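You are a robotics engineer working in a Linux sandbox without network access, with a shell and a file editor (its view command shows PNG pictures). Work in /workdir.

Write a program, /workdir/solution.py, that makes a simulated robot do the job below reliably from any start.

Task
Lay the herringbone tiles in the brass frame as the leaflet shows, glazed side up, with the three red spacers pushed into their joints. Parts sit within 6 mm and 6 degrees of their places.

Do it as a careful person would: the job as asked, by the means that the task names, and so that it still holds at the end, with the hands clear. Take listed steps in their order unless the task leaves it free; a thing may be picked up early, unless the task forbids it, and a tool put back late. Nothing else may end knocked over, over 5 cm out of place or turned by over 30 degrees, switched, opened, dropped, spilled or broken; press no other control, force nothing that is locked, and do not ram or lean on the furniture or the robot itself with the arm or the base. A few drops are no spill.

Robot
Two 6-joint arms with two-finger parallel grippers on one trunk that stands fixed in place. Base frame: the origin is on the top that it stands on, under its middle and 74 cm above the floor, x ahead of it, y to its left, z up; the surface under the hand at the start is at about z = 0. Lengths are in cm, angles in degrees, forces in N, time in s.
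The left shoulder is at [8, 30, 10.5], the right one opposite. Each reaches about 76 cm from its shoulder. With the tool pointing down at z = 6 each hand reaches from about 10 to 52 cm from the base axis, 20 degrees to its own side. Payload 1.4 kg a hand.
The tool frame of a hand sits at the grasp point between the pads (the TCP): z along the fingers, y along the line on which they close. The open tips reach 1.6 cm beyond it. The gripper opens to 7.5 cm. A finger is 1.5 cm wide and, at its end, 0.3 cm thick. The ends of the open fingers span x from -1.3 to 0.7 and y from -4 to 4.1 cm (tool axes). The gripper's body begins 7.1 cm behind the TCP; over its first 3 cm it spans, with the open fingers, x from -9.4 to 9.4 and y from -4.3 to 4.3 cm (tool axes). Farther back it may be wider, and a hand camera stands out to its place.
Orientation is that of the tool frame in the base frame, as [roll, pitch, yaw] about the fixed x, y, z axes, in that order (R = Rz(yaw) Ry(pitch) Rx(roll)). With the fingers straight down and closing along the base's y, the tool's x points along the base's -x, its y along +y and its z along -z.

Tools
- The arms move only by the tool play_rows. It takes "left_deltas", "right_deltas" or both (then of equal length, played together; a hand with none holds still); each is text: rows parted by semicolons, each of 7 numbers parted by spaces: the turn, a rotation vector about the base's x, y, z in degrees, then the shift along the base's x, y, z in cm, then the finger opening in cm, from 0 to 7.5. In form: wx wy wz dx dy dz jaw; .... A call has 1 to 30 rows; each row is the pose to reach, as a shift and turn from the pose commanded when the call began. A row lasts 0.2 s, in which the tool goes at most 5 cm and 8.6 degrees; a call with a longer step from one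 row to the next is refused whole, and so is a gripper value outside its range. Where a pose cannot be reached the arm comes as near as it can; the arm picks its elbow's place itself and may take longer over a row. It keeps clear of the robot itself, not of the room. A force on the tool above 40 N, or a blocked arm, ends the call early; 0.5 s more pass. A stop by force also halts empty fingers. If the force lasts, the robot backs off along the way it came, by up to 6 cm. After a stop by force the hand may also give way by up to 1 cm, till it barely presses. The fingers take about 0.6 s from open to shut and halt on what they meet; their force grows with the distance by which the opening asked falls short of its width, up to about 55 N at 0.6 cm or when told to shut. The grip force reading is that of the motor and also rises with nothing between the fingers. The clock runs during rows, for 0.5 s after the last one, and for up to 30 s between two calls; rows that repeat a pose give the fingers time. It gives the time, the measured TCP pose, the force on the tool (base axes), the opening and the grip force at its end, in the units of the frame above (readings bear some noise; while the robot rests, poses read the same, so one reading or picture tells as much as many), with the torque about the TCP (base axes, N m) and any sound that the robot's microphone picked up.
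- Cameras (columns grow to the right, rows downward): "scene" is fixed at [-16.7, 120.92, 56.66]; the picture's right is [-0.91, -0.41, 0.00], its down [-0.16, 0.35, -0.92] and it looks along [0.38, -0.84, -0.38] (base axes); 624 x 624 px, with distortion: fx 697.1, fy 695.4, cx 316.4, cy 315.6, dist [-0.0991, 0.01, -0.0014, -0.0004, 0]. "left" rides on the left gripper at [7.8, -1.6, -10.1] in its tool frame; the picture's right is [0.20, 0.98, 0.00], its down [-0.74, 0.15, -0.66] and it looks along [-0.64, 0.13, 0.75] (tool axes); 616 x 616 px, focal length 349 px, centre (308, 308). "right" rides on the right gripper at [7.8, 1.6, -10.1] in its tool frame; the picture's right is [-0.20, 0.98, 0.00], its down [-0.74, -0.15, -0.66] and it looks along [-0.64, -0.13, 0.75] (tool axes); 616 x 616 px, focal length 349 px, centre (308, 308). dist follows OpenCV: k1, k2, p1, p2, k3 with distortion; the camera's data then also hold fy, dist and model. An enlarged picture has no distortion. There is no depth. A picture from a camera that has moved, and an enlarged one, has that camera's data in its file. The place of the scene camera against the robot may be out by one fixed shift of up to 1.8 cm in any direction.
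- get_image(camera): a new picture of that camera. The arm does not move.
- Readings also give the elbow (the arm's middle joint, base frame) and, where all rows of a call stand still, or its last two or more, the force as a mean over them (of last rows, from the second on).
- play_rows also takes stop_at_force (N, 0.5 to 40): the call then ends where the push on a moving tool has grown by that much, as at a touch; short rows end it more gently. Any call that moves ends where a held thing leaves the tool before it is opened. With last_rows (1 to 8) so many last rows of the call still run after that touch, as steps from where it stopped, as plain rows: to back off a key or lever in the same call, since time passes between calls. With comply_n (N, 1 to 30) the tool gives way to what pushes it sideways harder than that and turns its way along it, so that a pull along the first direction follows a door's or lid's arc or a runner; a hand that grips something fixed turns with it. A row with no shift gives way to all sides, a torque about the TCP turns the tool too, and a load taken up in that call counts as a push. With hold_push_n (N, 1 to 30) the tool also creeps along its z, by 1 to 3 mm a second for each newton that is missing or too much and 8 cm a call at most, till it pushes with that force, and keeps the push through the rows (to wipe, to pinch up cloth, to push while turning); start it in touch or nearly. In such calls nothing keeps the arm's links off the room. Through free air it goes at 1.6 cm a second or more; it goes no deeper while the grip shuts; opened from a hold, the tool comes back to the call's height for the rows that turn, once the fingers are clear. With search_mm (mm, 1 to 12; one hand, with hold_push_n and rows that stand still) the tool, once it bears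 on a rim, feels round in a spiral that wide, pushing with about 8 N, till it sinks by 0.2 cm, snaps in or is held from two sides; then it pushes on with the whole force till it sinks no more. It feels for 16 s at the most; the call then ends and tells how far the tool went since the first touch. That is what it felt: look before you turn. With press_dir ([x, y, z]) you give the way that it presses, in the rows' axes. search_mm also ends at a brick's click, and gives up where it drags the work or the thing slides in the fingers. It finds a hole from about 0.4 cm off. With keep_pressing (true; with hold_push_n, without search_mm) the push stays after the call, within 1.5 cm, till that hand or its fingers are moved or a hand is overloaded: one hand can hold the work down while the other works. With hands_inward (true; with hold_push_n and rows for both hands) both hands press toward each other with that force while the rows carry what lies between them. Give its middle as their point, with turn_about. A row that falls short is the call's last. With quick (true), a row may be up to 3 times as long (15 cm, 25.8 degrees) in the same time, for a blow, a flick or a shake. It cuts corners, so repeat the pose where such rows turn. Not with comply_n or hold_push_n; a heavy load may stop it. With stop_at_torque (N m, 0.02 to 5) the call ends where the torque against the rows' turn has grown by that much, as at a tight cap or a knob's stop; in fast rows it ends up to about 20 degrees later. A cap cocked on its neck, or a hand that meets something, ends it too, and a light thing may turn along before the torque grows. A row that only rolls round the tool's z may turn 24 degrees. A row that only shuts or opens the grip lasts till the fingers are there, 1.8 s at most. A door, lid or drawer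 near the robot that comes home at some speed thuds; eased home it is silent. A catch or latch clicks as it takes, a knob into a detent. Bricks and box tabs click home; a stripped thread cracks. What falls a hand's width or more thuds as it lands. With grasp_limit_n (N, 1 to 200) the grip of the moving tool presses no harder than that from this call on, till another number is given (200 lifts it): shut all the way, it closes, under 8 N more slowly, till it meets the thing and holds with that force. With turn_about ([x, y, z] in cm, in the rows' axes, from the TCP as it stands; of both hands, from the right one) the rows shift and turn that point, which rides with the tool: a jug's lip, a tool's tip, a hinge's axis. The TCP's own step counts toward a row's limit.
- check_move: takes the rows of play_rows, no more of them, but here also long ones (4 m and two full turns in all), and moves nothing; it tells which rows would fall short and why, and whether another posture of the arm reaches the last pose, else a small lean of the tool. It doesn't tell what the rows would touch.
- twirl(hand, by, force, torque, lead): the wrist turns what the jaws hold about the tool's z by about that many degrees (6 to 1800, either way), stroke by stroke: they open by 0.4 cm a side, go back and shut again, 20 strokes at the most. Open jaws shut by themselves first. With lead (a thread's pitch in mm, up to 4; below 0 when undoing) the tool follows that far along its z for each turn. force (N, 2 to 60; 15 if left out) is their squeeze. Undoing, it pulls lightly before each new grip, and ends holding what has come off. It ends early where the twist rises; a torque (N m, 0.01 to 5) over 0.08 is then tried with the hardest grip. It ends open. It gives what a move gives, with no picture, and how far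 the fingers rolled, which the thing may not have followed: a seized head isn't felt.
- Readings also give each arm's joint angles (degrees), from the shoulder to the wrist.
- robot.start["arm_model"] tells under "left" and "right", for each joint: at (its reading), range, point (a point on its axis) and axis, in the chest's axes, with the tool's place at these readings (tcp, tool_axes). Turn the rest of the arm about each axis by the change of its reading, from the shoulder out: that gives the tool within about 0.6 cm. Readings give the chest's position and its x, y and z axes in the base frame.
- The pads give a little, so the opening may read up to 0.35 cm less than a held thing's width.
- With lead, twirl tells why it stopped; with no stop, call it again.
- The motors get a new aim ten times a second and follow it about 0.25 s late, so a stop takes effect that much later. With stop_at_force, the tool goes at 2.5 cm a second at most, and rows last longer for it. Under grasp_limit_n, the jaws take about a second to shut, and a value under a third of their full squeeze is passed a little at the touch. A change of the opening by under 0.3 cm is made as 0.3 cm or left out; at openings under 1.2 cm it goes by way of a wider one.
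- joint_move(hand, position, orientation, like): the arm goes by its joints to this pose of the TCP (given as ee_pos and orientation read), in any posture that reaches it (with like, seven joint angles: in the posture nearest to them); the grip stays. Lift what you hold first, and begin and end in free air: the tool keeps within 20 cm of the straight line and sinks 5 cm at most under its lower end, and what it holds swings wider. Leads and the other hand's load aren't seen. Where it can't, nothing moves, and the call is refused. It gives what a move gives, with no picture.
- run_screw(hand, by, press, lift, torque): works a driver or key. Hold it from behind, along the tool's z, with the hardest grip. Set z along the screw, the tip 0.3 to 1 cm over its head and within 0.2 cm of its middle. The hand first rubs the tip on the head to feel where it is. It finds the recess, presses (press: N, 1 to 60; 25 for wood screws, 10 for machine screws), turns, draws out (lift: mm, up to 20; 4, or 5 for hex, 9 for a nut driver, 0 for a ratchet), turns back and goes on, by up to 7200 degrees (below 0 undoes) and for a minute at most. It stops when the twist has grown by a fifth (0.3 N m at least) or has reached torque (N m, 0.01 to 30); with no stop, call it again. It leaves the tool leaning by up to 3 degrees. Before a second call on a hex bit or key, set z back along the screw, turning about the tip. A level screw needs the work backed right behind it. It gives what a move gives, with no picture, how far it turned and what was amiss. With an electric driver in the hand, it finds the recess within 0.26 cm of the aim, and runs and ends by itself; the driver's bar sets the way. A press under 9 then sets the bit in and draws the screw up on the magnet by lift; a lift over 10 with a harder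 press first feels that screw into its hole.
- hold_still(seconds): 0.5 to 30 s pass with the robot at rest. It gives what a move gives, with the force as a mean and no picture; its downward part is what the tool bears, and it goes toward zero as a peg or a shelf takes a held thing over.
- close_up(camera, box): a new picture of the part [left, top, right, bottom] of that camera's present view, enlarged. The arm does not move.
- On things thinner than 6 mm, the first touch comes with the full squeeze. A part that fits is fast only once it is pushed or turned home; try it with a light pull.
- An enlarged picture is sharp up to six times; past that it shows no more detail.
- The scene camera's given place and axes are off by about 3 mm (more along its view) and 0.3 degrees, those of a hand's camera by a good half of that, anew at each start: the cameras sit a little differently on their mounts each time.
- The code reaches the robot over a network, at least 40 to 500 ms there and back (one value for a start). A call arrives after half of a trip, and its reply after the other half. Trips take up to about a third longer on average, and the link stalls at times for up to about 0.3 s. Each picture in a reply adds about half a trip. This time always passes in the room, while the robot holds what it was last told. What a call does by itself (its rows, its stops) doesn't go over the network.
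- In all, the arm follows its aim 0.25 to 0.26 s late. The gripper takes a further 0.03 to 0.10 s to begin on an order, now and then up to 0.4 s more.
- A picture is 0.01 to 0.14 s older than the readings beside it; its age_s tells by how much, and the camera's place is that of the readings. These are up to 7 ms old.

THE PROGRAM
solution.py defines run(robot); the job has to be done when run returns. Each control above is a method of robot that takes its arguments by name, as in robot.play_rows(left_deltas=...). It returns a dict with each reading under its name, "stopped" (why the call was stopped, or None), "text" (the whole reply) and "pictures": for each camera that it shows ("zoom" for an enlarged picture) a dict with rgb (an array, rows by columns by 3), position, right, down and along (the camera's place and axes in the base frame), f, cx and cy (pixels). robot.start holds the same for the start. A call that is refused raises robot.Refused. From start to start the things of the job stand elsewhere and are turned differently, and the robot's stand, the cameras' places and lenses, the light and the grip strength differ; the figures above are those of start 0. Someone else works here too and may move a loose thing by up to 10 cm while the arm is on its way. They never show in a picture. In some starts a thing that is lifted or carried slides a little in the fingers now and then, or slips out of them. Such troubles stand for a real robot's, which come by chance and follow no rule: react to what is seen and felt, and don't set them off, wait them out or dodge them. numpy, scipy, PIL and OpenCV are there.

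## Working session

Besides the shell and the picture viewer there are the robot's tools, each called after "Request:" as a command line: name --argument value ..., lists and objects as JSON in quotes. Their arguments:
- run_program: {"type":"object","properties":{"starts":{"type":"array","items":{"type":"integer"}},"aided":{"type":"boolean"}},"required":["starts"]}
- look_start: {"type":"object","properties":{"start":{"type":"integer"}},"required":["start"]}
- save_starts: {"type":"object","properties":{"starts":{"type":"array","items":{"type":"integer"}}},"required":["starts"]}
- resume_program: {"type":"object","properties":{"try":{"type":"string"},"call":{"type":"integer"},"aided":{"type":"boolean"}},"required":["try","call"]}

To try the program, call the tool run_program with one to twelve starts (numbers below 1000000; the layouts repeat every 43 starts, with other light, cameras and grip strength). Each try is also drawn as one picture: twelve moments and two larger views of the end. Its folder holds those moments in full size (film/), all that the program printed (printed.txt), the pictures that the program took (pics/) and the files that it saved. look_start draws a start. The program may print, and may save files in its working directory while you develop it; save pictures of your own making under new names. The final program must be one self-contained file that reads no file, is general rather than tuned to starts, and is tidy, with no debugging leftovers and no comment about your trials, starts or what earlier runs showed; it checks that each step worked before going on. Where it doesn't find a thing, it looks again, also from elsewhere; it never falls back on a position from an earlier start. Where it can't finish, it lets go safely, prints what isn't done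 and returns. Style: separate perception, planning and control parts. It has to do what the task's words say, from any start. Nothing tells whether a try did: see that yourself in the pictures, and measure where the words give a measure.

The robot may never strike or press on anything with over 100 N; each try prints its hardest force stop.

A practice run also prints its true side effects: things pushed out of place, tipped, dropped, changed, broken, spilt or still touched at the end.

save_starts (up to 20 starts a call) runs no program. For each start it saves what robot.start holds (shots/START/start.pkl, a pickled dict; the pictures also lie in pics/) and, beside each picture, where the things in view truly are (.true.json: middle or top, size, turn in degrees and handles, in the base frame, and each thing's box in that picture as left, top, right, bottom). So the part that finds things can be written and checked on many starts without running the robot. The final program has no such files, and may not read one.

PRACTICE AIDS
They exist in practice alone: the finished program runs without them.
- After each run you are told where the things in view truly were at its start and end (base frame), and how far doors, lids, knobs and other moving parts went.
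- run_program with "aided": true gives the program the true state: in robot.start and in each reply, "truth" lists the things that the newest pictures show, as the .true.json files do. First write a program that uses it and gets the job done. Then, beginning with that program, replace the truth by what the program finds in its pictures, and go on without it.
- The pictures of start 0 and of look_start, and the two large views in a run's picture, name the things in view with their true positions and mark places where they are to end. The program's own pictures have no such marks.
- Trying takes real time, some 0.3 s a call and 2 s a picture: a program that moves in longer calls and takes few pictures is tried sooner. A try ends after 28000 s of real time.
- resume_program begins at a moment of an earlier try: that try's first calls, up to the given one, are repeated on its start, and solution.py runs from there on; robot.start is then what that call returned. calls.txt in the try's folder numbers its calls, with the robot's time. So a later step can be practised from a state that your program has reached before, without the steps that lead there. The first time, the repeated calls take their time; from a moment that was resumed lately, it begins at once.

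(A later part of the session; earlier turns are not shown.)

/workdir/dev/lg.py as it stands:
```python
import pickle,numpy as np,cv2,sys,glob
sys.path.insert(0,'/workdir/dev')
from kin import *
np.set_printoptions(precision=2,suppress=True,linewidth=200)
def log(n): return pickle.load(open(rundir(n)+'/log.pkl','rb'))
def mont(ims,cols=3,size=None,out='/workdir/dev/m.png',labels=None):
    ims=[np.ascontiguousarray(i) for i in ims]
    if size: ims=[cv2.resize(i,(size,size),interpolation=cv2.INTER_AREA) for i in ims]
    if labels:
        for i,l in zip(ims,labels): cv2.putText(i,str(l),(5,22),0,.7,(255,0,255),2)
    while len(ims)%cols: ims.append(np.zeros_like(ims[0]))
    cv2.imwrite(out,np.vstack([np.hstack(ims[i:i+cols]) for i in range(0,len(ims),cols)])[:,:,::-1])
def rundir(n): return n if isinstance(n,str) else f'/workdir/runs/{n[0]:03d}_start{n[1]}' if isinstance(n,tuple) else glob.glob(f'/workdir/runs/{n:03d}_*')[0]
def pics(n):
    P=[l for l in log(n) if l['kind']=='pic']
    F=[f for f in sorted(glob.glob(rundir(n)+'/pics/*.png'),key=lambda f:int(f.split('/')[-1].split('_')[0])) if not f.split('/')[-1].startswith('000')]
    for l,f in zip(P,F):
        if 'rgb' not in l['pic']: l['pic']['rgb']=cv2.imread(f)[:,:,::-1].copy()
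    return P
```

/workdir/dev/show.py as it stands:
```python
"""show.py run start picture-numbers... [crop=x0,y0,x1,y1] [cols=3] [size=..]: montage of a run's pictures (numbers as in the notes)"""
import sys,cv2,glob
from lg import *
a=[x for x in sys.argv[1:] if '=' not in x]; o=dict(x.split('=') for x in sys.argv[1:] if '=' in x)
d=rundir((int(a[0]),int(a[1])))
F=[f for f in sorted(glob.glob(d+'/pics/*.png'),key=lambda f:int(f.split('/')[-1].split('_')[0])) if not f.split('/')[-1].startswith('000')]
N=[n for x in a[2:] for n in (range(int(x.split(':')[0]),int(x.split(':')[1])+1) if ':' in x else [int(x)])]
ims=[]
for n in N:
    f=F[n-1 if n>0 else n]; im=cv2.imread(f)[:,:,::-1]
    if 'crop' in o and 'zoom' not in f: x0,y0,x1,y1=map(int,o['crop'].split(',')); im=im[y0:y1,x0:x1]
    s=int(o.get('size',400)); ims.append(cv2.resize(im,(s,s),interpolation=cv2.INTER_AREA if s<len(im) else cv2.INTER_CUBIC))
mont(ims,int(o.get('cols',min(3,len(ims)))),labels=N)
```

```bash
cd /workdir/dev; OMP_NUM_THREADS=1 python score.py 19; for s in 1 7 36; do echo "== $s"; grep -a -E "SETBACK|FETCH|NUDGE|nudged" ../runs/019_start$s/notes.txt | cut -c1-200; done; echo == 10; grep -a -E "SETBACK|FETCH|NUDGE|PLACED|STAGED|slide" ../runs/019_start10/notes.txt | cut -c1-220 | head -90
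```

```text
019_start1 t=840 calls 683 pics 182 nudges 2 staged 3 fetch 0 search 0 pecks 3
    OK   tiles 10 (max 0.25 cm 1.0 deg) spacers 3 (max 0.14 cm 1.0 deg tilt 0 z [3. 3. 3.])
      [75 p29] the square teal tile doesn't show where it was
      [257 p74] the spacer doesn't show where it was
019_start7 t=1032 calls 843 pics 228 nudges 6 staged 4 fetch 1 search 0 pecks 3
    OK   tiles 10 (max 0.11 cm 2.0 deg) spacers 3 (max 0.10 cm 2.0 deg tilt 0 z [3. 3. 3.])
      [318 p84] the long teal tile doesn't show where it was
      [601 p152] the spacer doesn't show where it was
019_start10 t=955 calls 748 pics 183 nudges 1 staged 3 fetch 3 search 1 pecks 0
    FAIL tiles 9 (max 15.25 cm 2.0 deg) spacers 0 (max 29.33 cm 35.0 deg tilt 30 z [1.2 1.2 1.2])
      [231 p62] there is no way to take the square teal tile
      [235 p63] there is no way to take the square teal tile
      [239 p64] there is no way to take the square teal tile
      [254 p65] the left arm stopped (stopped in row 4 (left hand): the held thing left the tool; the commanded pose is now the measured one)
      [382 p98] no clear way for the left arm
      [585 p142] there is no way to take the square teal tile
      [589 p143] there is no way to take the square teal tile
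      [593 p144] there is no way to take the square teal tile
      [597 p145] there is no way to take the square teal tile
      [601 p146] there is no way to take the square teal tile
      ... 46 in all
019_start36 t=955 calls 715 pics 188 nudges 1 staged 4 fetch 1 search 1 pecks 3
    OK   tiles 10 (max 0.25 cm 1.0 deg) spacers 3 (max 0.14 cm 1.0 deg tilt 0 z [3. 3. 3.])
      [290 p81] the fingers didn't close on the long white tile
      [357 p96] the long white tile doesn't show where it was
== 1
[75 p29] SETBACK the square teal tile doesn't show where it was
[139 p43] NUDGE square white tile [ 0.07 -0.27  0.01  0.01 -0.18 -0.18] [-0.08  0.27 -0.01 -0.01  0.18  0.18] 0.2754571042632858
[163 p51] nudged [ 0.05  0.07  0.01  0.01 -0.22  0.12]
[257 p74] SETBACK the spacer doesn't show where it was
[486 p122] NUDGE long white tile [ 0.    0.14  0.05  0.11 -0.29  1.18] [ 0.01 -0.16 -0.05 -0.12  0.29 -0.3 ] 0.0
[511 p131] nudged [ 0.06 -0.02  0.01  0.06 -0.28  0.77]
== 7
[159 p45] FETCH square teal tile [66.53 -2.44  1.1 ] [58.1  -9.51  1.1 ] -8.629296428213461
[318 p84] SETBACK the long teal tile doesn't show where it was
[601 p152] SETBACK the spacer doesn't show where it was
[648 p164] NUDGE long white tile [-0.02  0.1   0.03 -0.05 -0.24 -0.79] [-0.02 -0.13 -0.03  0.05  0.24  0.96] 0.0
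[676 p174] nudged [-0.07  0.02  0.   -0.03 -0.24 -0.62]
[676 p174] NUDGE long white tile [-0.07  0.02  0.   -0.03 -0.24 -0.62] [ 0.01 -0.06 -0.01  0.03  0.24  0.87] 0.0
[690 p178] nudged [-0.08  0.03  0.   -0.02 -0.24 -0.69]
[690 p178] NUDGE long white tile [-0.08  0.03  0.   -0.02 -0.24 -0.69] [ 0.01 -0.08 -0.    0.02  0.24  0.92] 0.25
[705 p182] nudged [-0.03  0.    0.   -0.02 -0.25 -0.73]
[705 p182] NUDGE long white tile [-0.03  0.    0.   -0.02 -0.25 -0.73] [-0.01 -0.06 -0.    0.02  0.25  0.87] 0.25
[718 p185] nudged [-0.08  0.02  0.01 -0.02 -0.25 -0.86]
[718 p185] NUDGE long white tile [-0.08  0.02  0.01 -0.02 -0.25 -0.86] [ 0.03 -0.06 -0.01  0.02  0.25  1.02] 0.6
[732 p188] nudged [-0.02  0.01  0.01 -0.03 -0.25 -0.59]
[732 p188] NUDGE square white tile [-0.01 -0.08  0.03  0.   -0.27 -2.96] [-0.05  0.05 -0.03  0.01  0.27  2.72] 0.0
[769 p203] nudged [-0.05 -0.07  0.   -0.01 -0.25 -2.68]
== 36
[77 p29] NUDGE square teal tile [-0.31  0.13 -0.    0.01 -0.13  0.2 ] [ 0.32 -0.12  0.   -0.01  0.13 -0.2 ] 0.25488547107420856
[105 p39] nudged [ 0.08 -0.04  0.    0.02 -0.14  0.16]
[147 p48] FETCH square teal tile [62.   53.07  1.1 ] [55.87 47.93  1.1 ] -4.795960270439531
[290 p81] SETBACK the fingers didn't close on the long white tile
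[357 p96] SETBACK the long white tile doesn't show where it was
== 10
[72 p28] STAGED spacer [32.81 47.95  0.95] 32.34
[102 p35] PLACED square teal tile [ 0.13  0.03  0.   -0.06 -0.17  0.21]
[125 p38] STAGED square white tile [22.04 -3.92  1.1 ] 0.01
[180 p49] PLACED square white tile [-0.23 -0.06  0.01 -0.06 -0.19  0.  ]
[180 p49] FETCH square teal tile [62.3  43.37  1.09] [54.3  43.37  1.09] -4.690139104819321
[191 p51] slide: down [-0.96 -0.13  0.1 ] [-0.42  3.17  0.22] [-0.73 -0.22 -2.43] [-7.2 -1.3  4.5]
[191 p51] slide [-8.06  0.    0.   -0.    0.   -0.  ] [-0.73 -0.22 -2.43] [-7.2 -1.3  4.5] [62.37 43.36  1.09] [ 0.23 -0.87 -0.15]
[197 p53] FETCH square teal tile [62.86 43.66  1.1 ] [54.86 43.66  1.1 ] -5.764152495064445
[207 p55] slide: down [-0.9  -0.17  0.07] [-0.68  2.9   0.12] [-0.77 -0.27 -2.56] [1.4 1.3 6.3]
[207 p55] slide [-8.17  0.09 -0.    0.   -0.    0.  ] [-0.77 -0.27 -2.56] [1.4 1.3 6.3] [63.03 43.57  1.1 ] [ 0.27 -0.81 -0.12]
[213 p57] FETCH square teal tile [63.67 43.99  1.1 ] [55.67 43.99  1.1 ] -4.635722191149969
[222 p59] slide: down [-1.01 -0.11  0.11] [-0.59  3.65  0.13] [-0.72 -0.18 -2.57] [1.5 1.9 5. ]
[222 p59] slide [-8.21  0.13 -0.    0.    0.    0.  ] [-0.72 -0.18 -2.57] [1.5 1.9 5. ] [63.88 43.87  1.1 ] [ 0.23 -0.9  -0.17]
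[231 p62] SETBACK there is no way to take the square teal tile
[235 p63] SETBACK there is no way to take the square teal tile
[239 p64] SETBACK there is no way to take the square teal tile
[254 p65] SETBACK the left arm stopped (stopped in row 4 (left hand): the held thing left the tool; the commanded pose is now the measured one)
[303 p75] PLACED long white tile [ 0.08  0.01  0.01 -0.03 -0.22 -0.18]
[348 p85] PLACED long teal tile [ 0.08  0.2   0.   -0.22  0.04 -0.61]
[348 p85] NUDGE long teal tile [ 0.08  0.2   0.   -0.22  0.04 -0.61] [ 0.23 -0.09 -0.    0.04  0.22  0.52] 0.009128721682680429
[357 p87] slide: down [-0.04  0.03 -0.03] [0.35 0.18 0.23] [ 0.03  0.05 -1.01] [ 2.1 -2.6  5.2]
[357 p87] slide [ 0.22 -0.1  -0.    0.    0.    0.57] [ 0.03  0.05 -1.01] [ 2.1 -2.6  5.2] [36.52 10.44  2.36] [0.02 0.03 0.03]
[359 p88] slide [ 0.21 -0.1  -0.    0.    0.    0.63] [ 0.56 -0.23 -0.98] [-2.5  2.   3.6] [36.53 10.44  2.36] [-0.03  0.07  0.06]
[361 p89] slide [ 0.21 -0.11 -0.    0.    0.    0.59] [ 0.76 -0.32 -1.03] [-2.9  0.6  5.2] [36.53 10.44  2.36] [-0.02  0.09  0.05]
[363 p90] slide [ 0.21 -0.11 -0.    0.    0.    0.63] [ 0.93 -0.41 -1.03] [-2.7  1.3  3.7] [36.53 10.44  2.36] [0.01 0.12 0.05]
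[365 p91] slide [ 0.21 -0.11 -0.    0.    0.    0.64] [ 1.1  -0.52 -1.06] [-2.6  1.5  5.5] [36.52 10.44  2.36] [0.03 0.14 0.06]
[367 p92] slide [ 0.2  -0.11 -0.    0.    0.    0.69] [ 1.28 -0.61 -1.05] [-4.   1.6  3.9] [36.53 10.44  2.36] [0.05 0.16 0.07]
[369 p93] slide [ 0.1  -0.07 -0.    0.    0.    0.61] [ 1.39 -0.65 -1.05] [-3.3  1.8  3.4] [36.63 10.4   2.35] [0.08 0.18 0.07]
[371 p94] slide [ 0.09 -0.07 -0.    0.    0.    0.58] [ 1.48 -0.69 -1.06] [-3.7  0.5  3.2] [36.64 10.4   2.35] [0.1  0.19 0.07]
[373 p95] slide [ 0.09 -0.07 -0.    0.    0.    0.59] [ 1.54 -0.77 -1.06] [-3.7  0.   3.6] [36.64 10.4   2.35] [0.1  0.21 0.07]
[375 p96] slide [ 0.08 -0.07 -0.    0.    0.    0.56] [ 1.62 -0.8  -1.05] [-3.9  1.7  4.2] [36.65 10.4   2.35] [0.13 0.23 0.07]
[377 p97] slide [-0.07  0.01 -0.    0.    0.    0.75] [ 1.51 -0.75 -1.07] [-3.7  3.   3.6] [36.8  10.32  2.35] [0.18 0.26 0.07]
[382 p98] SETBACK no clear way for the left arm
[416 p106] PLACED long white tile [ 0.13 -0.03  0.01 -0.03 -0.22 -0.85]
[447 p113] PLACED long teal tile [ 0.02 -0.15  0.   -0.23  0.01  0.39]
[475 p119] PLACED long white tile [ 0.13  0.06  0.01 -0.01 -0.26  0.18]
[517 p129] PLACED long teal tile [ 0.06 -0.11  0.   -0.23  0.05  0.35]
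[539 p132] STAGED square white tile [11.98  2.33  1.11] 0.01
[579 p141] PLACED square white tile [ 0.02  0.17  0.   -0.06 -0.25  0.14]
[585 p142] SETBACK there is no way to take the square teal tile
[589 p143] SETBACK there is no way to take the square teal tile
[593 p144] SETBACK there is no way to take the square teal tile
[597 p145] SETBACK there is no way to take the square teal tile
[601 p146] SETBACK there is no way to take the square teal tile
[605 p147] SETBACK there is no way to take the square teal tile
[609 p148] SETBACK there is no way to take the square teal tile
[613 p149] SETBACK there is no way to take the square teal tile
[617 p150] SETBACK there is no way to take the square teal tile
[621 p151] SETBACK there is no way to take the square teal tile
[625 p152] SETBACK there is no way to take the square teal tile
[629 p153] SETBACK there is no way to take the square teal tile
[633 p154] SETBACK there is no way to take the square teal tile
[637 p155] SETBACK there is no way to take the square teal tile
[641 p156] SETBACK there is no way to take the square teal tile
[645 p157] SETBACK there is no way to take the square teal tile
[649 p158] SETBACK there is no way to take the square teal tile
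[653 p159] SETBACK there is no way to take the square teal tile
[657 p160] SETBACK there is no way to take the square teal tile
[661 p161] SETBACK there is no way to take the square teal tile
[665 p162] SETBACK there is no way to take the square teal tile
[669 p163] SETBACK there is no way to take the square teal tile
[673 p164] SETBACK there is no way to take the square teal tile
[677 p165] SETBACK there is no way to take the square teal tile
[681 p166] SETBACK there is no way to take the square teal tile
[685 p167] SETBACK there is no way to take the square teal tile
[689 p168] SETBACK there is no way to take the square teal tile
[693 p169] SETBACK there is no way to take the square teal tile
[697 p170] SETBACK there is no way to take the square teal tile
[701 p171] SETBACK there is no way to take the square teal tile
[705 p172] SETBACK there is no way to take the square teal tile
[709 p173] SETBACK there is no way to take the square teal tile
[713 p174] SETBACK there is no way to take the square teal tile
[717 p175] SETBACK there is no way to take the square teal tile
[721 p176] SETBACK there is no way to take the square teal tile
[725 p177] SETBACK there is no way to take the square teal tile
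[729 p178] SETBACK there is no way to take the square teal tile
[733 p179] SETBACK there is no way to take the square teal tile
[737 p180] SETBACK there is no way to take the square teal tile
[741 p181] SETBACK there is no way to take the square teal tile
[745 p182] SETBACK there is no way to take the square teal tile
```

View /workdir/runs/019_start10/film.png

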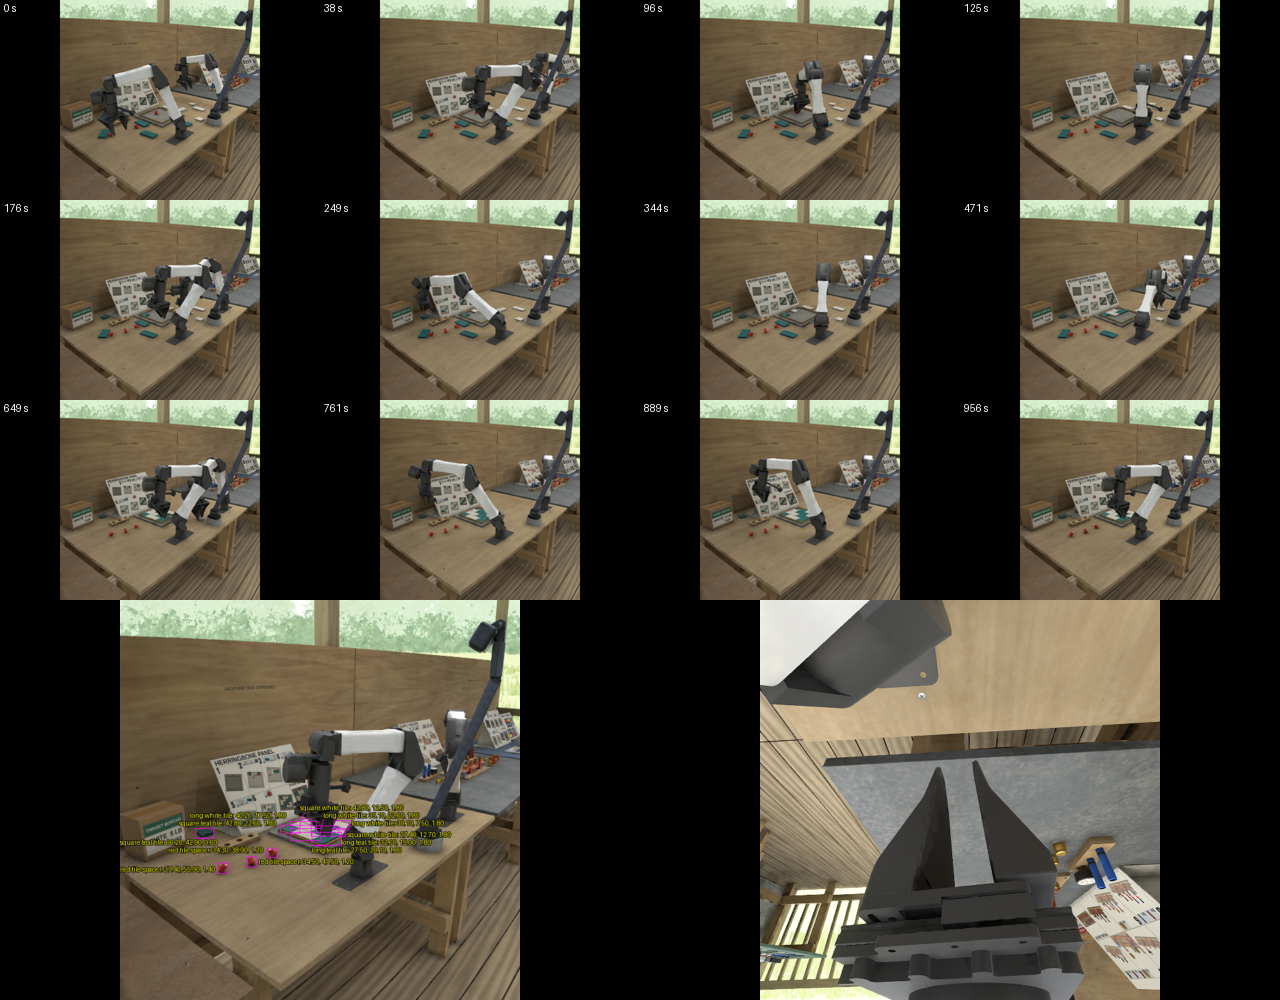

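```bash
cd /workdir/dev; grep -a -n "" ../runs/019_start10/notes.txt | sed -n '/FETCH square teal tile \[62.3/,/SETBACK/p' | cut -c1-250 | head -40; sed -n 183,200p ../runs/019_start10/calls.txt | cut -c1-330; OMP_NUM_THREADS=1 python show.py 19 10 49,50,51,52 size=616 cols=2
```

```text
56:[180 p49] FETCH square teal tile [62.3  43.37  1.09] [54.3  43.37  1.09] -4.690139104819321
57:[191 p51] slide: down [-0.96 -0.13  0.1 ] [-0.42  3.17  0.22] [-0.73 -0.22 -2.43] [-7.2 -1.3  4.5]
58:[191 p51] slide [-8.06  0.    0.   -0.    0.   -0.  ] [-0.73 -0.22 -2.43] [-7.2 -1.3  4.5] [62.37 43.36  1.09] [ 0.23 -0.87 -0.15]
59:[197 p53] STEP 7
60:[197 p53] FETCH square teal tile [62.86 43.66  1.1 ] [54.86 43.66  1.1 ] -5.764152495064445
61:[207 p55] slide: down [-0.9  -0.17  0.07] [-0.68  2.9   0.12] [-0.77 -0.27 -2.56] [1.4 1.3 6.3]
62:[207 p55] slide [-8.17  0.09 -0.    0.   -0.    0.  ] [-0.77 -0.27 -2.56] [1.4 1.3 6.3] [63.03 43.57  1.1 ] [ 0.27 -0.81 -0.12]
63:[213 p57] STEP 8
64:[213 p57] FETCH square teal tile [63.67 43.99  1.1 ] [55.67 43.99  1.1 ] -4.635722191149969
65:[222 p59] slide: down [-1.01 -0.11  0.11] [-0.59  3.65  0.13] [-0.72 -0.18 -2.57] [1.5 1.9 5. ]
66:[222 p59] slide [-8.21  0.13 -0.    0.    0.    0.  ] [-0.72 -0.18 -2.57] [1.5 1.9 5. ] [63.88 43.87  1.1 ] [ 0.23 -0.9  -0.17]
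67:[228 p61] STEP 9
68:[231 p62] SETBACK there is no way to take the square teal tile
183 249.7 s play_rows
184 249.8 s get_image
185 251.3 s play_rows
186 251.4 s get_image
187 252.5 s play_rows
188 253.4 s play_rows
189 254.4 s play_rows
190 255.8 s play_rows
191 257.1 s play_rows
192 258.9 s play_rows
193 259.0 s get_image
194 260.6 s play_rows
195 262.3 s play_rows
196 263.7 s play_rows
197 263.8 s get_image
198 265.5 s play_rows
199 266.3 s play_rows
200 266.4 s get_imageTraceback (most recent call last):
  File "/workdir/dev/show.py", line 7, in <module>
    N=[n for x in a[2:] for n in (range(int(x.split(':')[0]),int(x.split(':')[1])+1) if ':' in x else [int(x)])]
                                                                                                       ~~~^^^
ValueError: invalid literal for int() with base 10: '49,50,51,52'
```

View /workdir/dev/m.png

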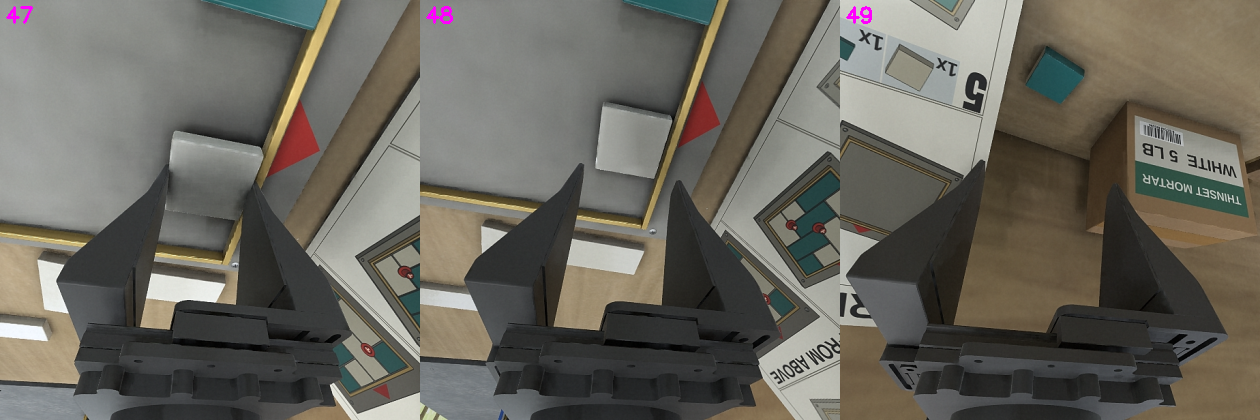

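```bash
cd /workdir/dev; OMP_NUM_THREADS=1 python show.py 19 10 49:52 size=616 cols=2; cat ../src/p7_transfers.py | sed -n 1,260p
```

```text
# ======================================================================================
# Planning: grasps and transfers
# ======================================================================================

GRIP_DEPTH = 0.55
TILE_OPENINGS, TILE_RELEASE = (6.4, 5.8, 5.35), 5.35
SPACER_OPENINGS, SPACER_RELEASE = (3.4, 2.6), 3.2
# A spacer whose knob can't be taken is gripped anyhow, with the fingers this wide to begin with.
ROUGH_OPENING = 4.6

# A grasp is the tool's pose in the thing's axes; lean is its angle from square to the thing.
Hold = namedtuple("Hold", "side grasp lean opening cost")
# The target is the thing's pose as it is let go; final tells whether that is at its goal.
Transfer = namedtuple("Transfer", "hold target final cost")


@lru_cache
def tile_grasps(long):
    """Grasps across a tile's width, with their leans and costs."""
    yaw, lean, offset = grid([0, 180] if long else [0, 90, 180, 270], [0, 8, 16, 24, 32, 40, -10, -22],
                             [0, -1.5, 1.5, -2.8, 2.8] if long else [0, -0.9, 0.9]).T
    turns = hand_turn(yaw, lean)
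    corners = Pose(R=turns).apply(grid(FINGER[0, 1:3], [0], [TIP]))
    places = about_z(yaw)[:, :, 0] * offset[:, None] - corners.mean(1)
    places[:, 2] = -GRIP_DEPTH - np.abs(lean) / 400 - corners[:, :, 2].min(1)
    return Pose(places, turns), lean, np.where(lean < 0, -lean / 12, (lean / 20) ** 2) + np.abs(offset) * 0.9


@lru_cache
def spacer_grasps():
    """Grasps across a spacer's knob, as low as the flange allows, with their leans and costs."""
    leans = np.array([0, 15, 30, 42, 56, 68, 78, 90, 104, -15, -30, -45, -60, -70, -80, -92, -104])
    finger = gripper_probes("left", 2 * Spacer.KNOB)[0]
    places = []
    for lean in leans:
        turn = hand_turn(0.0, lean)
        pad = turn @ [0.1, 0, TIP - (0.5 if abs(lean) < 50 else 0.35)]
        near = finger @ turn.T - pad
        places.append(UP * max(1.15, 0.55 - near[norm(near[:, :2]) < Spacer.FLANGE + 0.1, 2].min()) - pad)
    yaw, k = grid(np.arange(0, 360, 10), np.arange(len(leans))).T
    lean = leans[k.astype(int)]
    return Pose(R=about_z(yaw)) @ Pose(np.array(places)[k.astype(int)], hand_turn(0.0, lean)), lean, np.abs(lean) / 30


def strain(room, poses):
    """A cost for tool poses that lie near the joints' ends, or have let a step down before."""
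    hovers = poses.raised(HOVER)
    margin = np.minimum(room.margin(poses), room.margin(hovers))
    cost = np.maximum(16 - margin, 0) ** 2 / 80 + room.bad_record(hovers)
    return np.where(margin > LEAST_JOINT_MARGIN, cost, np.inf)


def drawn_back(tools, distance):
    """Tool poses on the way down to some; that way lies in the plane between the fingers."""
    closing = tools.R[..., 1]
    return tools.shifted(distance * unit(UP - closing * closing[..., 2:]))


def clear_holds(room, pose, grasps, leans, costs, openings, angles):
    """Those of some grasps that an arm can take on a thing at a pose."""
    tools, holds = pose @ grasps, []
    costs = costs + strain(room, tools) + np.abs(tools.R[:, 2, 1])
    if angles:
        away = np.abs(room.calibration.angles_for(tools.raised(HOVER)) - angles[room.side]).max(1)
        costs = costs + np.minimum(away, 14) / 14
    left = np.flatnonzero(np.isfinite(costs) & (tools.R[:, 2, 2] < -0.55))
    for rank, opening in enumerate(openings):
        if not len(left):
            break
        way = [drawn_back(tools[left], distance) for distance in (0, 1.0, 2.2)] + [tools[left].raised(HOVER)]
        spare = np.min([room.clearance(poses, opening) for poses in way], 0)
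        holds += [Hold(room.side, grasps[k], leans[k], opening, costs[k] + 0.7 * rank + 3 * max(0.15 - room_left, 0))
                  for k, room_left in zip(left, spare) if room_left >= 0]
        left = left[spare < 0]
    return holds


def find_holds(rooms, thing, pose, angles=None):
    """The ways to take a thing that lies at a pose; with the arms' angles, near ones cost less."""
    kind = (*tile_grasps(thing.long), TILE_OPENINGS) if isinstance(thing, Tile) else (*spacer_grasps(), SPACER_OPENINGS)
    return [hold for room in rooms.values() for hold in clear_holds(room, pose, *kind, angles)]


def rough_holds(rooms, spacer, angles):
    """Ways to take a spacer across its middle, however it lies; their lean is from the vertical."""
    yaw, lean, roll = grid(np.arange(0, 360, 15), [0, 12, 22, 30, 37, 43, -15], [0, -11, 11, -22, 22]).T
    turns = hand_turn(yaw, lean) @ about_x(roll)
    tips = Pose(R=turns).apply(grid(FINGER[0, 1:3], np.array([-0.5, 0.5]) * (ROUGH_OPENING + 2 * FINGER[0, 3]), [TIP]))
    bottom = spacer.pose.apply(spacer.hull)[:, 2].min()
    places = spacer.middle - turns @ [0, 0, TIP - 0.8]
    places[:, 2] = max(bottom, 0) + 0.35 - np.abs(roll) / 200 - tips[:, :, 2].min(1)
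    grasps, costs = spacer.pose.inverse @ Pose(places, turns), 16 + np.abs(lean) / 30 + np.abs(roll) / 5
    return [hold for room in rooms.values()
            for hold in clear_holds(room, spacer.pose, grasps, lean, costs, [ROUGH_OPENING], angles)]


def release_pose(room, thing, grasp, goal, most_drop=1.15):
    """The lowest pose of a thing above its goal at which the fingers can open, or None.

    A finger that brushes a neighbour as it opens would shove the tile aside, so it keeps well above.
    """
    drops, opening, spare = ((np.arange(0.04, most_drop, 0.04), TILE_RELEASE + 0.3, 0.18) if isinstance(thing, Tile)
                             else (np.zeros(1), SPACER_RELEASE, -0.02))
    tools = (goal @ grasp).shifted(drops[:, None] * UP)
    free = np.flatnonzero(room.clearance(tools, opening) >= spare)
    if len(free) and room.column_clearance(tools[free[0]], opening) >= -0.02:
        return goal.raised(drops[free[0]])
    return None


def direct_transfer(rooms, thing, holds, goals):
    """The best way to take a thing straight to one of its goal's equivalent poses, or None."""
    options = []
    for side, room in rooms.items():
        own = [hold for hold in holds if hold.side == side and -32 < hold.lean < 26 and hold.opening != ROUGH_OPENING]
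        for goal in goals if own else []:
            strains = strain(room, goal @ Pose.stack([hold.grasp for hold in own]))
            options += [(hold.cost + extra, hold, goal) for hold, extra in zip(own, strains) if np.isfinite(extra)]
    for cost, hold, goal in sorted(options, key=lambda option: option[0])[:60]:
        if target := release_pose(rooms[hold.side], thing, hold.grasp, goal):
            return Transfer(hold, target, True, cost)
    return None


def free_spots(world, thing):
    """Places on the bare table, and how much room there is around each."""
    spots = grid(np.arange(6, 52, 2.0), np.arange(-60, 61, 2.0), [0.5])
    room = np.min([box.distance(spots) for box in world.obstacles([thing]) + ROBOT_BOXES], 0)
    inside = np.array([cv2.pointPolygonTest(world.table, (x, y), True) for x, y, _ in spots])
    room = np.minimum(room, inside + 3)
    return spots[room > 2.8] * [1, 1, 0], room[room > 2.8]


def footprint_room(room, thing, pose):
    """The distance from a thing at a pose to the nearest other thing, save what it lies on."""
    points = pose.apply(thing.hull)
    bottom = points[..., 2].min() + 0.15
    return np.min([box.distance(points).min(-1) for box in room.boxes if box.corners[:, 2].max() > bottom], 0)


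def resting_choices(thing, hold):
    """The leans of the tool at which a held thing can be set down, with a cost for each.

    A spacer that is let go at under about 50 degrees rights itself; else it has to be laid down.
    It must not be left standing on its knob, which can't be taken then.
    """
    if isinstance(thing, Tile):
        return [(np.clip(hold.lean, -22, 43), 0.0)]
    if hold.opening == ROUGH_OPENING:
        return [(lean, abs(hold.lean - lean) / 100) for lean in {np.clip(hold.lean, -24, 38), -24, 0, 38}
                if Pose(R=hand_turn(0.0, lean) @ hold.grasp.R.T).tilt < 136]
    leans = np.clip(hold.lean, [-26, -15, 0, 0], [38, 30, 20, 8])
    choices = {lean: abs(hold.lean - lean) / 18 for lean in leans if abs(hold.lean - lean) < 53}
    lying = hold.lean - np.sign(hold.lean) * 108
    return list(choices.items()) + [(lying, 6.0)] * bool(-26 < lying < 42)


def toppled(spacer, pose):
    """The pose in which a spacer comes to rest when it is let go on the table."""
    points, down = spacer.hull - Spacer.MIDDLE, unit(-pose.R[2] - [0.05, 0, 0])
    for _ in range(200):
        lowest = points[np.argmax(points @ down)]
        down = unit(down - 0.01 * unit(lowest - (lowest @ down) * down))
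    down = pose.R @ down
    return set_down(spacer, pose.p * [1, 1, 0], rotation(unit(np.cross(down, -UP)) * angle_between(down, -UP)) @ pose.R)


def onward_cost(rooms, thing, pose, goals):
    """What it will take to bring a thing to its goal, once it is let go at a pose."""
    holds = find_holds(rooms, thing, pose if isinstance(thing, Tile) else toppled(thing, pose))
    direct = direct_transfer(rooms, thing, holds, goals)
    return min(direct.cost if direct else np.inf, 14 + min([hold.cost for hold in holds], default=16))


def staging_options(world, rooms, thing, holds, goals):
    """Holds and poses for setting a thing down on the table, each with a first guess of its cost."""
    spots, space = free_spots(world, thing)
    reach = {side: norm(spots[:, :2] - shoulder(side)[:2]) for side in SIGN}
    stretch = {side: norm(goals[0].p[:2] - shoulder(side)[:2]) for side in SIGN}
    onward = np.min([np.maximum(np.abs(reach[side] - 31) - 7, 0) ** 2 / 30 + np.maximum(stretch[side] - 44, 0) ** 2 / 25
                     for side in SIGN], 0)
    onward = onward + np.maximum((7.5 if isinstance(thing, Tile) and thing.long else 6.0) - space, 0) * 0.6
    options = []
    for side, room in rooms.items() if len(spots) else []:
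        kinds = {}
        for hold in sorted((hold for hold in holds if hold.side == side), key=lambda hold: -hold.cost):
            kinds[hold.lean, hold.opening == ROUGH_OPENING] = hold
        near = np.argsort(onward + np.maximum(reach[side] - 44, 0) / 4 + np.maximum(24 - reach[side], 0) / 4)[:120]
        k, turn = grid(near, np.arange(-90, 91, 30)).T
        k = k.astype(int)
        yaw = heading(spots[k] - shoulder(side)) + turn
        for hold in kinds.values():
            for lean, extra in resting_choices(thing, hold):
                poses = set_down(thing, spots[k], hand_turn(yaw, lean) @ hold.grasp.R.T)
                cost = hold.cost + extra + onward[k] + strain(room, poses @ hold.grasp) + np.abs(turn) / 200
                best = [i for each in np.unique(turn) for i in np.argsort(np.where(turn == each, cost, np.inf))[:25]]
                options += [(cost[i], hold, poses[i]) for i in best if np.isfinite(cost[i])]
    return sorted(options, key=lambda option: option[0])


def staged_transfer(world, rooms, thing, holds, goals):
    """The best way to set a thing down where it can be taken up better, or None."""
    tile, tried = isinstance(thing, Tile), []
    best = Transfer(None, None, False, np.inf)
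    for cost, hold, pose in staging_options(world, rooms, thing, holds, goals)[:1500]:
        if len(tried) > 11 or cost + 6 > best.cost:
            break
        room, opening = rooms[hold.side], TILE_OPENINGS[0] if tile else max(hold.opening, SPACER_OPENINGS[0])
        if (any(norm(pose.p - old.p) < 9 and np.abs(pose.R - old.R).max() < 0.35 for old in tried)
                or footprint_room(room, thing, pose) < (1.2 if tile else 1.8)
                or room.column_clearance(pose @ hold.grasp, opening) < 0):
            continue
        tried.append(pose)
        cost += 4 + onward_cost(rooms, thing, pose, goals)
        best = min(best, Transfer(hold, pose, False, cost), key=lambda transfer: transfer.cost)
    return best if tried else None


def set_down(thing, spots, turns):
    """Poses of a thing that just touch the table at some spots."""
    lowest = Pose(R=turns).apply(thing.hull)[..., 2].min(-1)
    return Pose(spots + UP * (0.05 - lowest)[..., None], turns)


def plan_transfer(world, rooms, thing, angles, goals, final=True):
    """The next move of a thing on the way to its goal, or only to a handy place; None if there is none."""
    holds = find_holds(rooms, thing, thing.pose, angles)
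    direct = direct_transfer(rooms, thing, holds, goals) if final else None
    if direct and direct.cost < 6.5:
        return direct
    if isinstance(thing, Spacer):
        holds += rough_holds(rooms, thing, angles)
    staged = staged_transfer(world, rooms, thing, holds, goals)
    return min(filter(None, (direct, staged)), key=lambda transfer: transfer.cost, default=None)


def present_hold(side, thing, opening):
    """The hold on a thing whose pose is given in the tool's axes."""
    grasp = thing.pose.inverse
    return Hold(side, grasp, np.degrees(np.arctan2(-grasp.R[2, 0], -grasp.R[2, 2])), opening, 0.0)


# ======================================================================================
# Planning: sliding a tile under the fingertips, and fitting parts into their gaps
# ======================================================================================

SLIDE_OPENING = 2.0
# Touch is the tool's pose in the tile's axes; the target is the tile's pose at the end.
Slide = namedtuple("Slide", "side touch target cost")


def touches(side, tile):
    """Tool poses with the fingertips on a tile's face, in the tile's axes, and their costs.

    Rolled on its side the hand can lean farther and so reach farther, but only one finger bears.
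    """
    spots = grid([0, -2, 2, -3.3, 3.3, -4, 4] if tile.long else [0, -0.9, 0.9, -1.5, 1.5], [0, -0.9, 0.9, -1.5, 1.5])
    attitudes = np.vstack([grid([0, -25, 25, -60, 60, -90, 90], [0, 14, 26, 36, 44], [0]),
                           grid([0, -25, 25], [44, 50, 55], [-90, 90])])
```

View /workdir/dev/m.png

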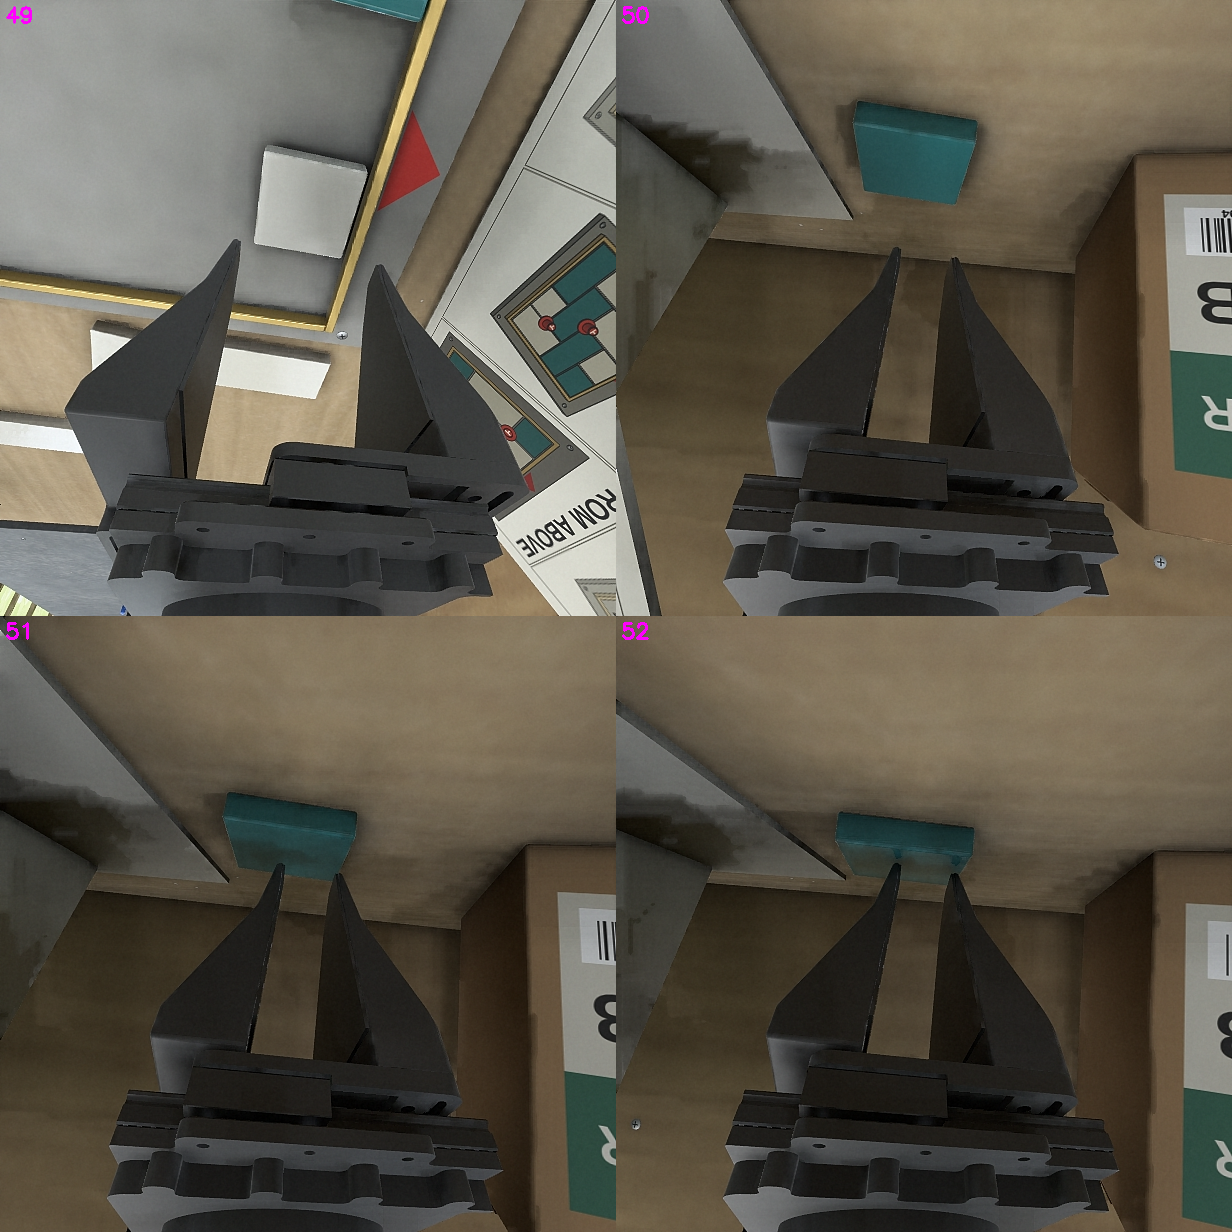

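```bash
cd /workdir; sed -n 260,401p src/p7_transfers.py
```

```text
                           grid([0, -25, 25], [44, 50, 55], [-90, 90])])
    k, j = grid(range(len(spots)), range(len(attitudes))).astype(int).T
    (x, y), (turn, lean, roll) = spots[k].T, attitudes[j].T
    turns = hand_turn(heading(tile.pose.p - shoulder(side)) + turn - tile.pose.yaw, lean) @ about_z(roll)
    tips = Pose(R=turns).apply(grid(FINGER[0, 1:3], np.array([-0.5, 0.5]) * (SLIDE_OPENING + 2 * FINGER[0, 3]), [TIP]))
    bearing = tips[:, :, 2:] < tips[:, :, 2:].min(1, keepdims=True) + 0.01
    margin = np.minimum(tile.half[0] - np.abs(x), tile.half[1] - np.abs(y))
    cost = np.hypot(x, y) / 2 + np.abs(turn) / 100 + lean / 30 + np.abs(roll) / 30 + 4 * (margin < 1.2)
    return Pose(np.stack([x, y, 0 * x], 1) - (tips * bearing).sum(1) / bearing.sum(1), turns), cost


def plan_slide(rooms, tile, targets, costs):
    """The best way to slide a tile to one of some poses, or None."""
    options = []
    for side, room in rooms.items():
        touch, cost = touches(side, tile)
        cost = cost + strain(room, tile.pose @ touch)
        usable = np.flatnonzero(np.isfinite(cost))
        options += [Slide(side, touch[k], target, cost[k] + extra + more) for target, extra in zip(targets, costs)
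                    for k, more in zip(usable, strain(room, target @ touch[usable])) if np.isfinite(more)]
    for slide in sorted(options, key=lambda option: option.cost)[:300]:
        start, end = tile.pose @ slide.touch, slide.target @ slide.touch
        way = Pose.stack([start.nudged(share * start.step_to(end)).raised(0.15) for share in np.linspace(0, 1, 5)])
        room = rooms[slide.side]
        if room.clearance(way, SLIDE_OPENING).min() > 0 and room.column_clearance(way[0], SLIDE_OPENING) > 0:
            return slide
    return None


def plan_fetch(rooms, tile):
    """A slide that brings a tile which can't be grasped nearer and into the open, or None."""
    room = rooms["left"]
    way, length = grid(np.arange(0, 360, 20), [2.5, 5, 8, 11]).T
    shifts = about_z(way)[:, :, 0] * length[:, None]
    start = footprint_room(room, tile, tile.pose)
    passing = np.min([footprint_room(room, tile, tile.pose.shifted(shifts * share))
                      for share in np.linspace(0.125, 1, 8)], 0)

    def drawback(poses):
        reach = np.min([norm((poses.p - shoulder(side))[..., :2]) for side in SIGN], 0)
        return np.maximum(np.abs(reach - 31) - 10, 0) + 2 * np.maximum(2.5 - footprint_room(room, tile, poses), 0)

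    targets = tile.pose.shifted(shifts)
    gain = drawback(tile.pose) - drawback(targets)
    useful = np.flatnonzero((passing > min(start - 0.05, 0.4)) & (gain > 0.8))
    useful = useful[np.argsort(-gain[useful])[:12]]
    return plan_slide(rooms, tile, targets[useful], length[useful] / 10 - gain[useful]) if len(useful) else None


def centred(pose, points, boxes):
    """The pose near a given one at which some points keep farthest from the boxes all round."""
    def moved(step):
        return pose.nudged(np.array([step[0], step[1], 0, 0, 0, step[2]]))

    def misfit(step):
        placed = moved(step).apply(points)
        return np.concatenate([np.exp(-box.distance(placed) / 0.24) for box in near] + [step * [1.0, 1.0, 0.12]])

    near = [box for box in boxes if box.distance(pose.apply(points)).min() < 1]
    return moved(least_squares(misfit, np.zeros(3), bounds=([-0.3, -0.3, -3], [0.3, 0.3, 3]), diff_step=1e-3).x)


class Panel:
    """The pattern in the frame: the parts' places, and which parts lie in them."""
    SHIFT, TURN = 0.52, 5.2

    def __init__(self, world):
        self.world = world
        self.put_off = Counter()

    def nominal(self, place):
        return self.world.frame.pose @ cell_pose(place.row, place.column, LAID_TOP, place.yaw)

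    @staticmethod
    def outline(place):
        """The points of a part that have to pass between its neighbours."""
        if isinstance(place, Junction):
            return np.vstack([grid([0], [-0.9, -0.6, 0.6, 0.9], [-0.4]), grid([0.6, 0.9], [0], [-0.4])])
        return Tile(place.colour, place.long, None).edges().points[1::3] * [1, 1, 0] - UP * 0.6

    def goal(self, place):
        """A part's pose, set midway between its neighbours as they lie."""
        laid = {tile.slot: tile for tile in self.world.tiles if tile.slot}
        boxes = [box for slot in SLOTS if slot != place
                 for box in (laid.get(slot) or Tile(slot.colour, slot.long, self.nominal(slot))).boxes()]
        return centred(self.nominal(place), self.outline(place), boxes + self.world.frame.boxes()[:4])

    def goals(self, place):
        """The poses that a part's symmetry makes equal to its goal."""
        period = 360 if isinstance(place, Junction) else 180 if place.long else 90
        goal = self.goal(place)
        return [goal @ Pose(R=about_z(yaw)) for yaw in np.arange(0.0, 360, period)]

    def goal_like(self, place, pose):
        """The one of a place's equal goals that is turned most like a pose."""
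        return min(self.goals(place), key=lambda goal: norm(goal.step_to(pose)[3:]))

    def offset(self, thing, place):
        """The step from a place to a part, in the place's axes."""
        nominal = self.nominal(place)
        return Pose().step_to(nominal.inverse @ (thing.aligned(nominal) if isinstance(thing, Tile) else thing.pose))

    def near(self, thing, place, shift, turn):
        if isinstance(thing, Tile) != isinstance(place, Slot) or (isinstance(thing, Tile) and not thing.like(place)):
            return False
        offset = self.offset(thing, place)
        return norm(offset[:2]) < shift and abs(offset[5]) < turn

    def take_stock(self):
        """Notes for each part the place in which it lies."""
        for tile in self.world.tiles:
            lies_flat = tile.flat and abs(tile.pose.p[2] - LAID_TOP) < 0.3
            tile.slot = next((slot for slot in SLOTS if lies_flat and self.near(tile, slot, self.SHIFT, self.TURN)), None)
        for spacer in self.world.spacers:
            stands = spacer.measured and spacer.pose.tilt < 8 and spacer.pose.p[2] < LAID_TOP + 0.35
            spacer.junction = next((junction for junction in JUNCTIONS
                                    if stands and self.near(spacer, junction, 0.6, 12)), None)

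    def empty(self, places):
        """The empty ones of some places in the leaflet's order, save that those put off come later."""
        taken = [tile.slot for tile in self.world.tiles] + [spacer.junction for spacer in self.world.spacers]
        return sorted((place for place in places if place not in taken),
                      key=lambda place: (isinstance(place, Junction), self.put_off[place] // 3))

    def crooked(self, tile):
        """Whether a laid tile takes up so much of a joint that its neighbour may not fit."""
        step = Pose().step_to(self.goal(tile.slot).inverse @ tile.aligned(self.nominal(tile.slot)))
        return (np.abs(step[:2]) + np.radians(abs(step[5])) * tile.half[1::-1]).max() > 0.27

    def hindrances(self, place):
        """The laid tiles that leave a place too little room, and would not once set straight."""
        points = self.goal(place).apply(self.outline(place))
        least, gains = 0.085 if isinstance(place, Junction) else 0.15, {}
        for tile in self.world.tiles:
            gap = tile.boxes()[0].distance(points).min()
            if tile.slot and gap < least:
                gains[tile] = tile.boxes(self.goal(tile.slot))[0].distance(points).min() - gap
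        return [tile for tile in sorted(gains, key=gains.get, reverse=True) if gains[tile] > 0.05]

    def over_frame(self, thing):
        local = self.world.frame.pose.local(thing.pose.apply(thing.hull))
        return np.abs(local[:, :2]).max(1).min() < RIM_OUTER + 0.6
```

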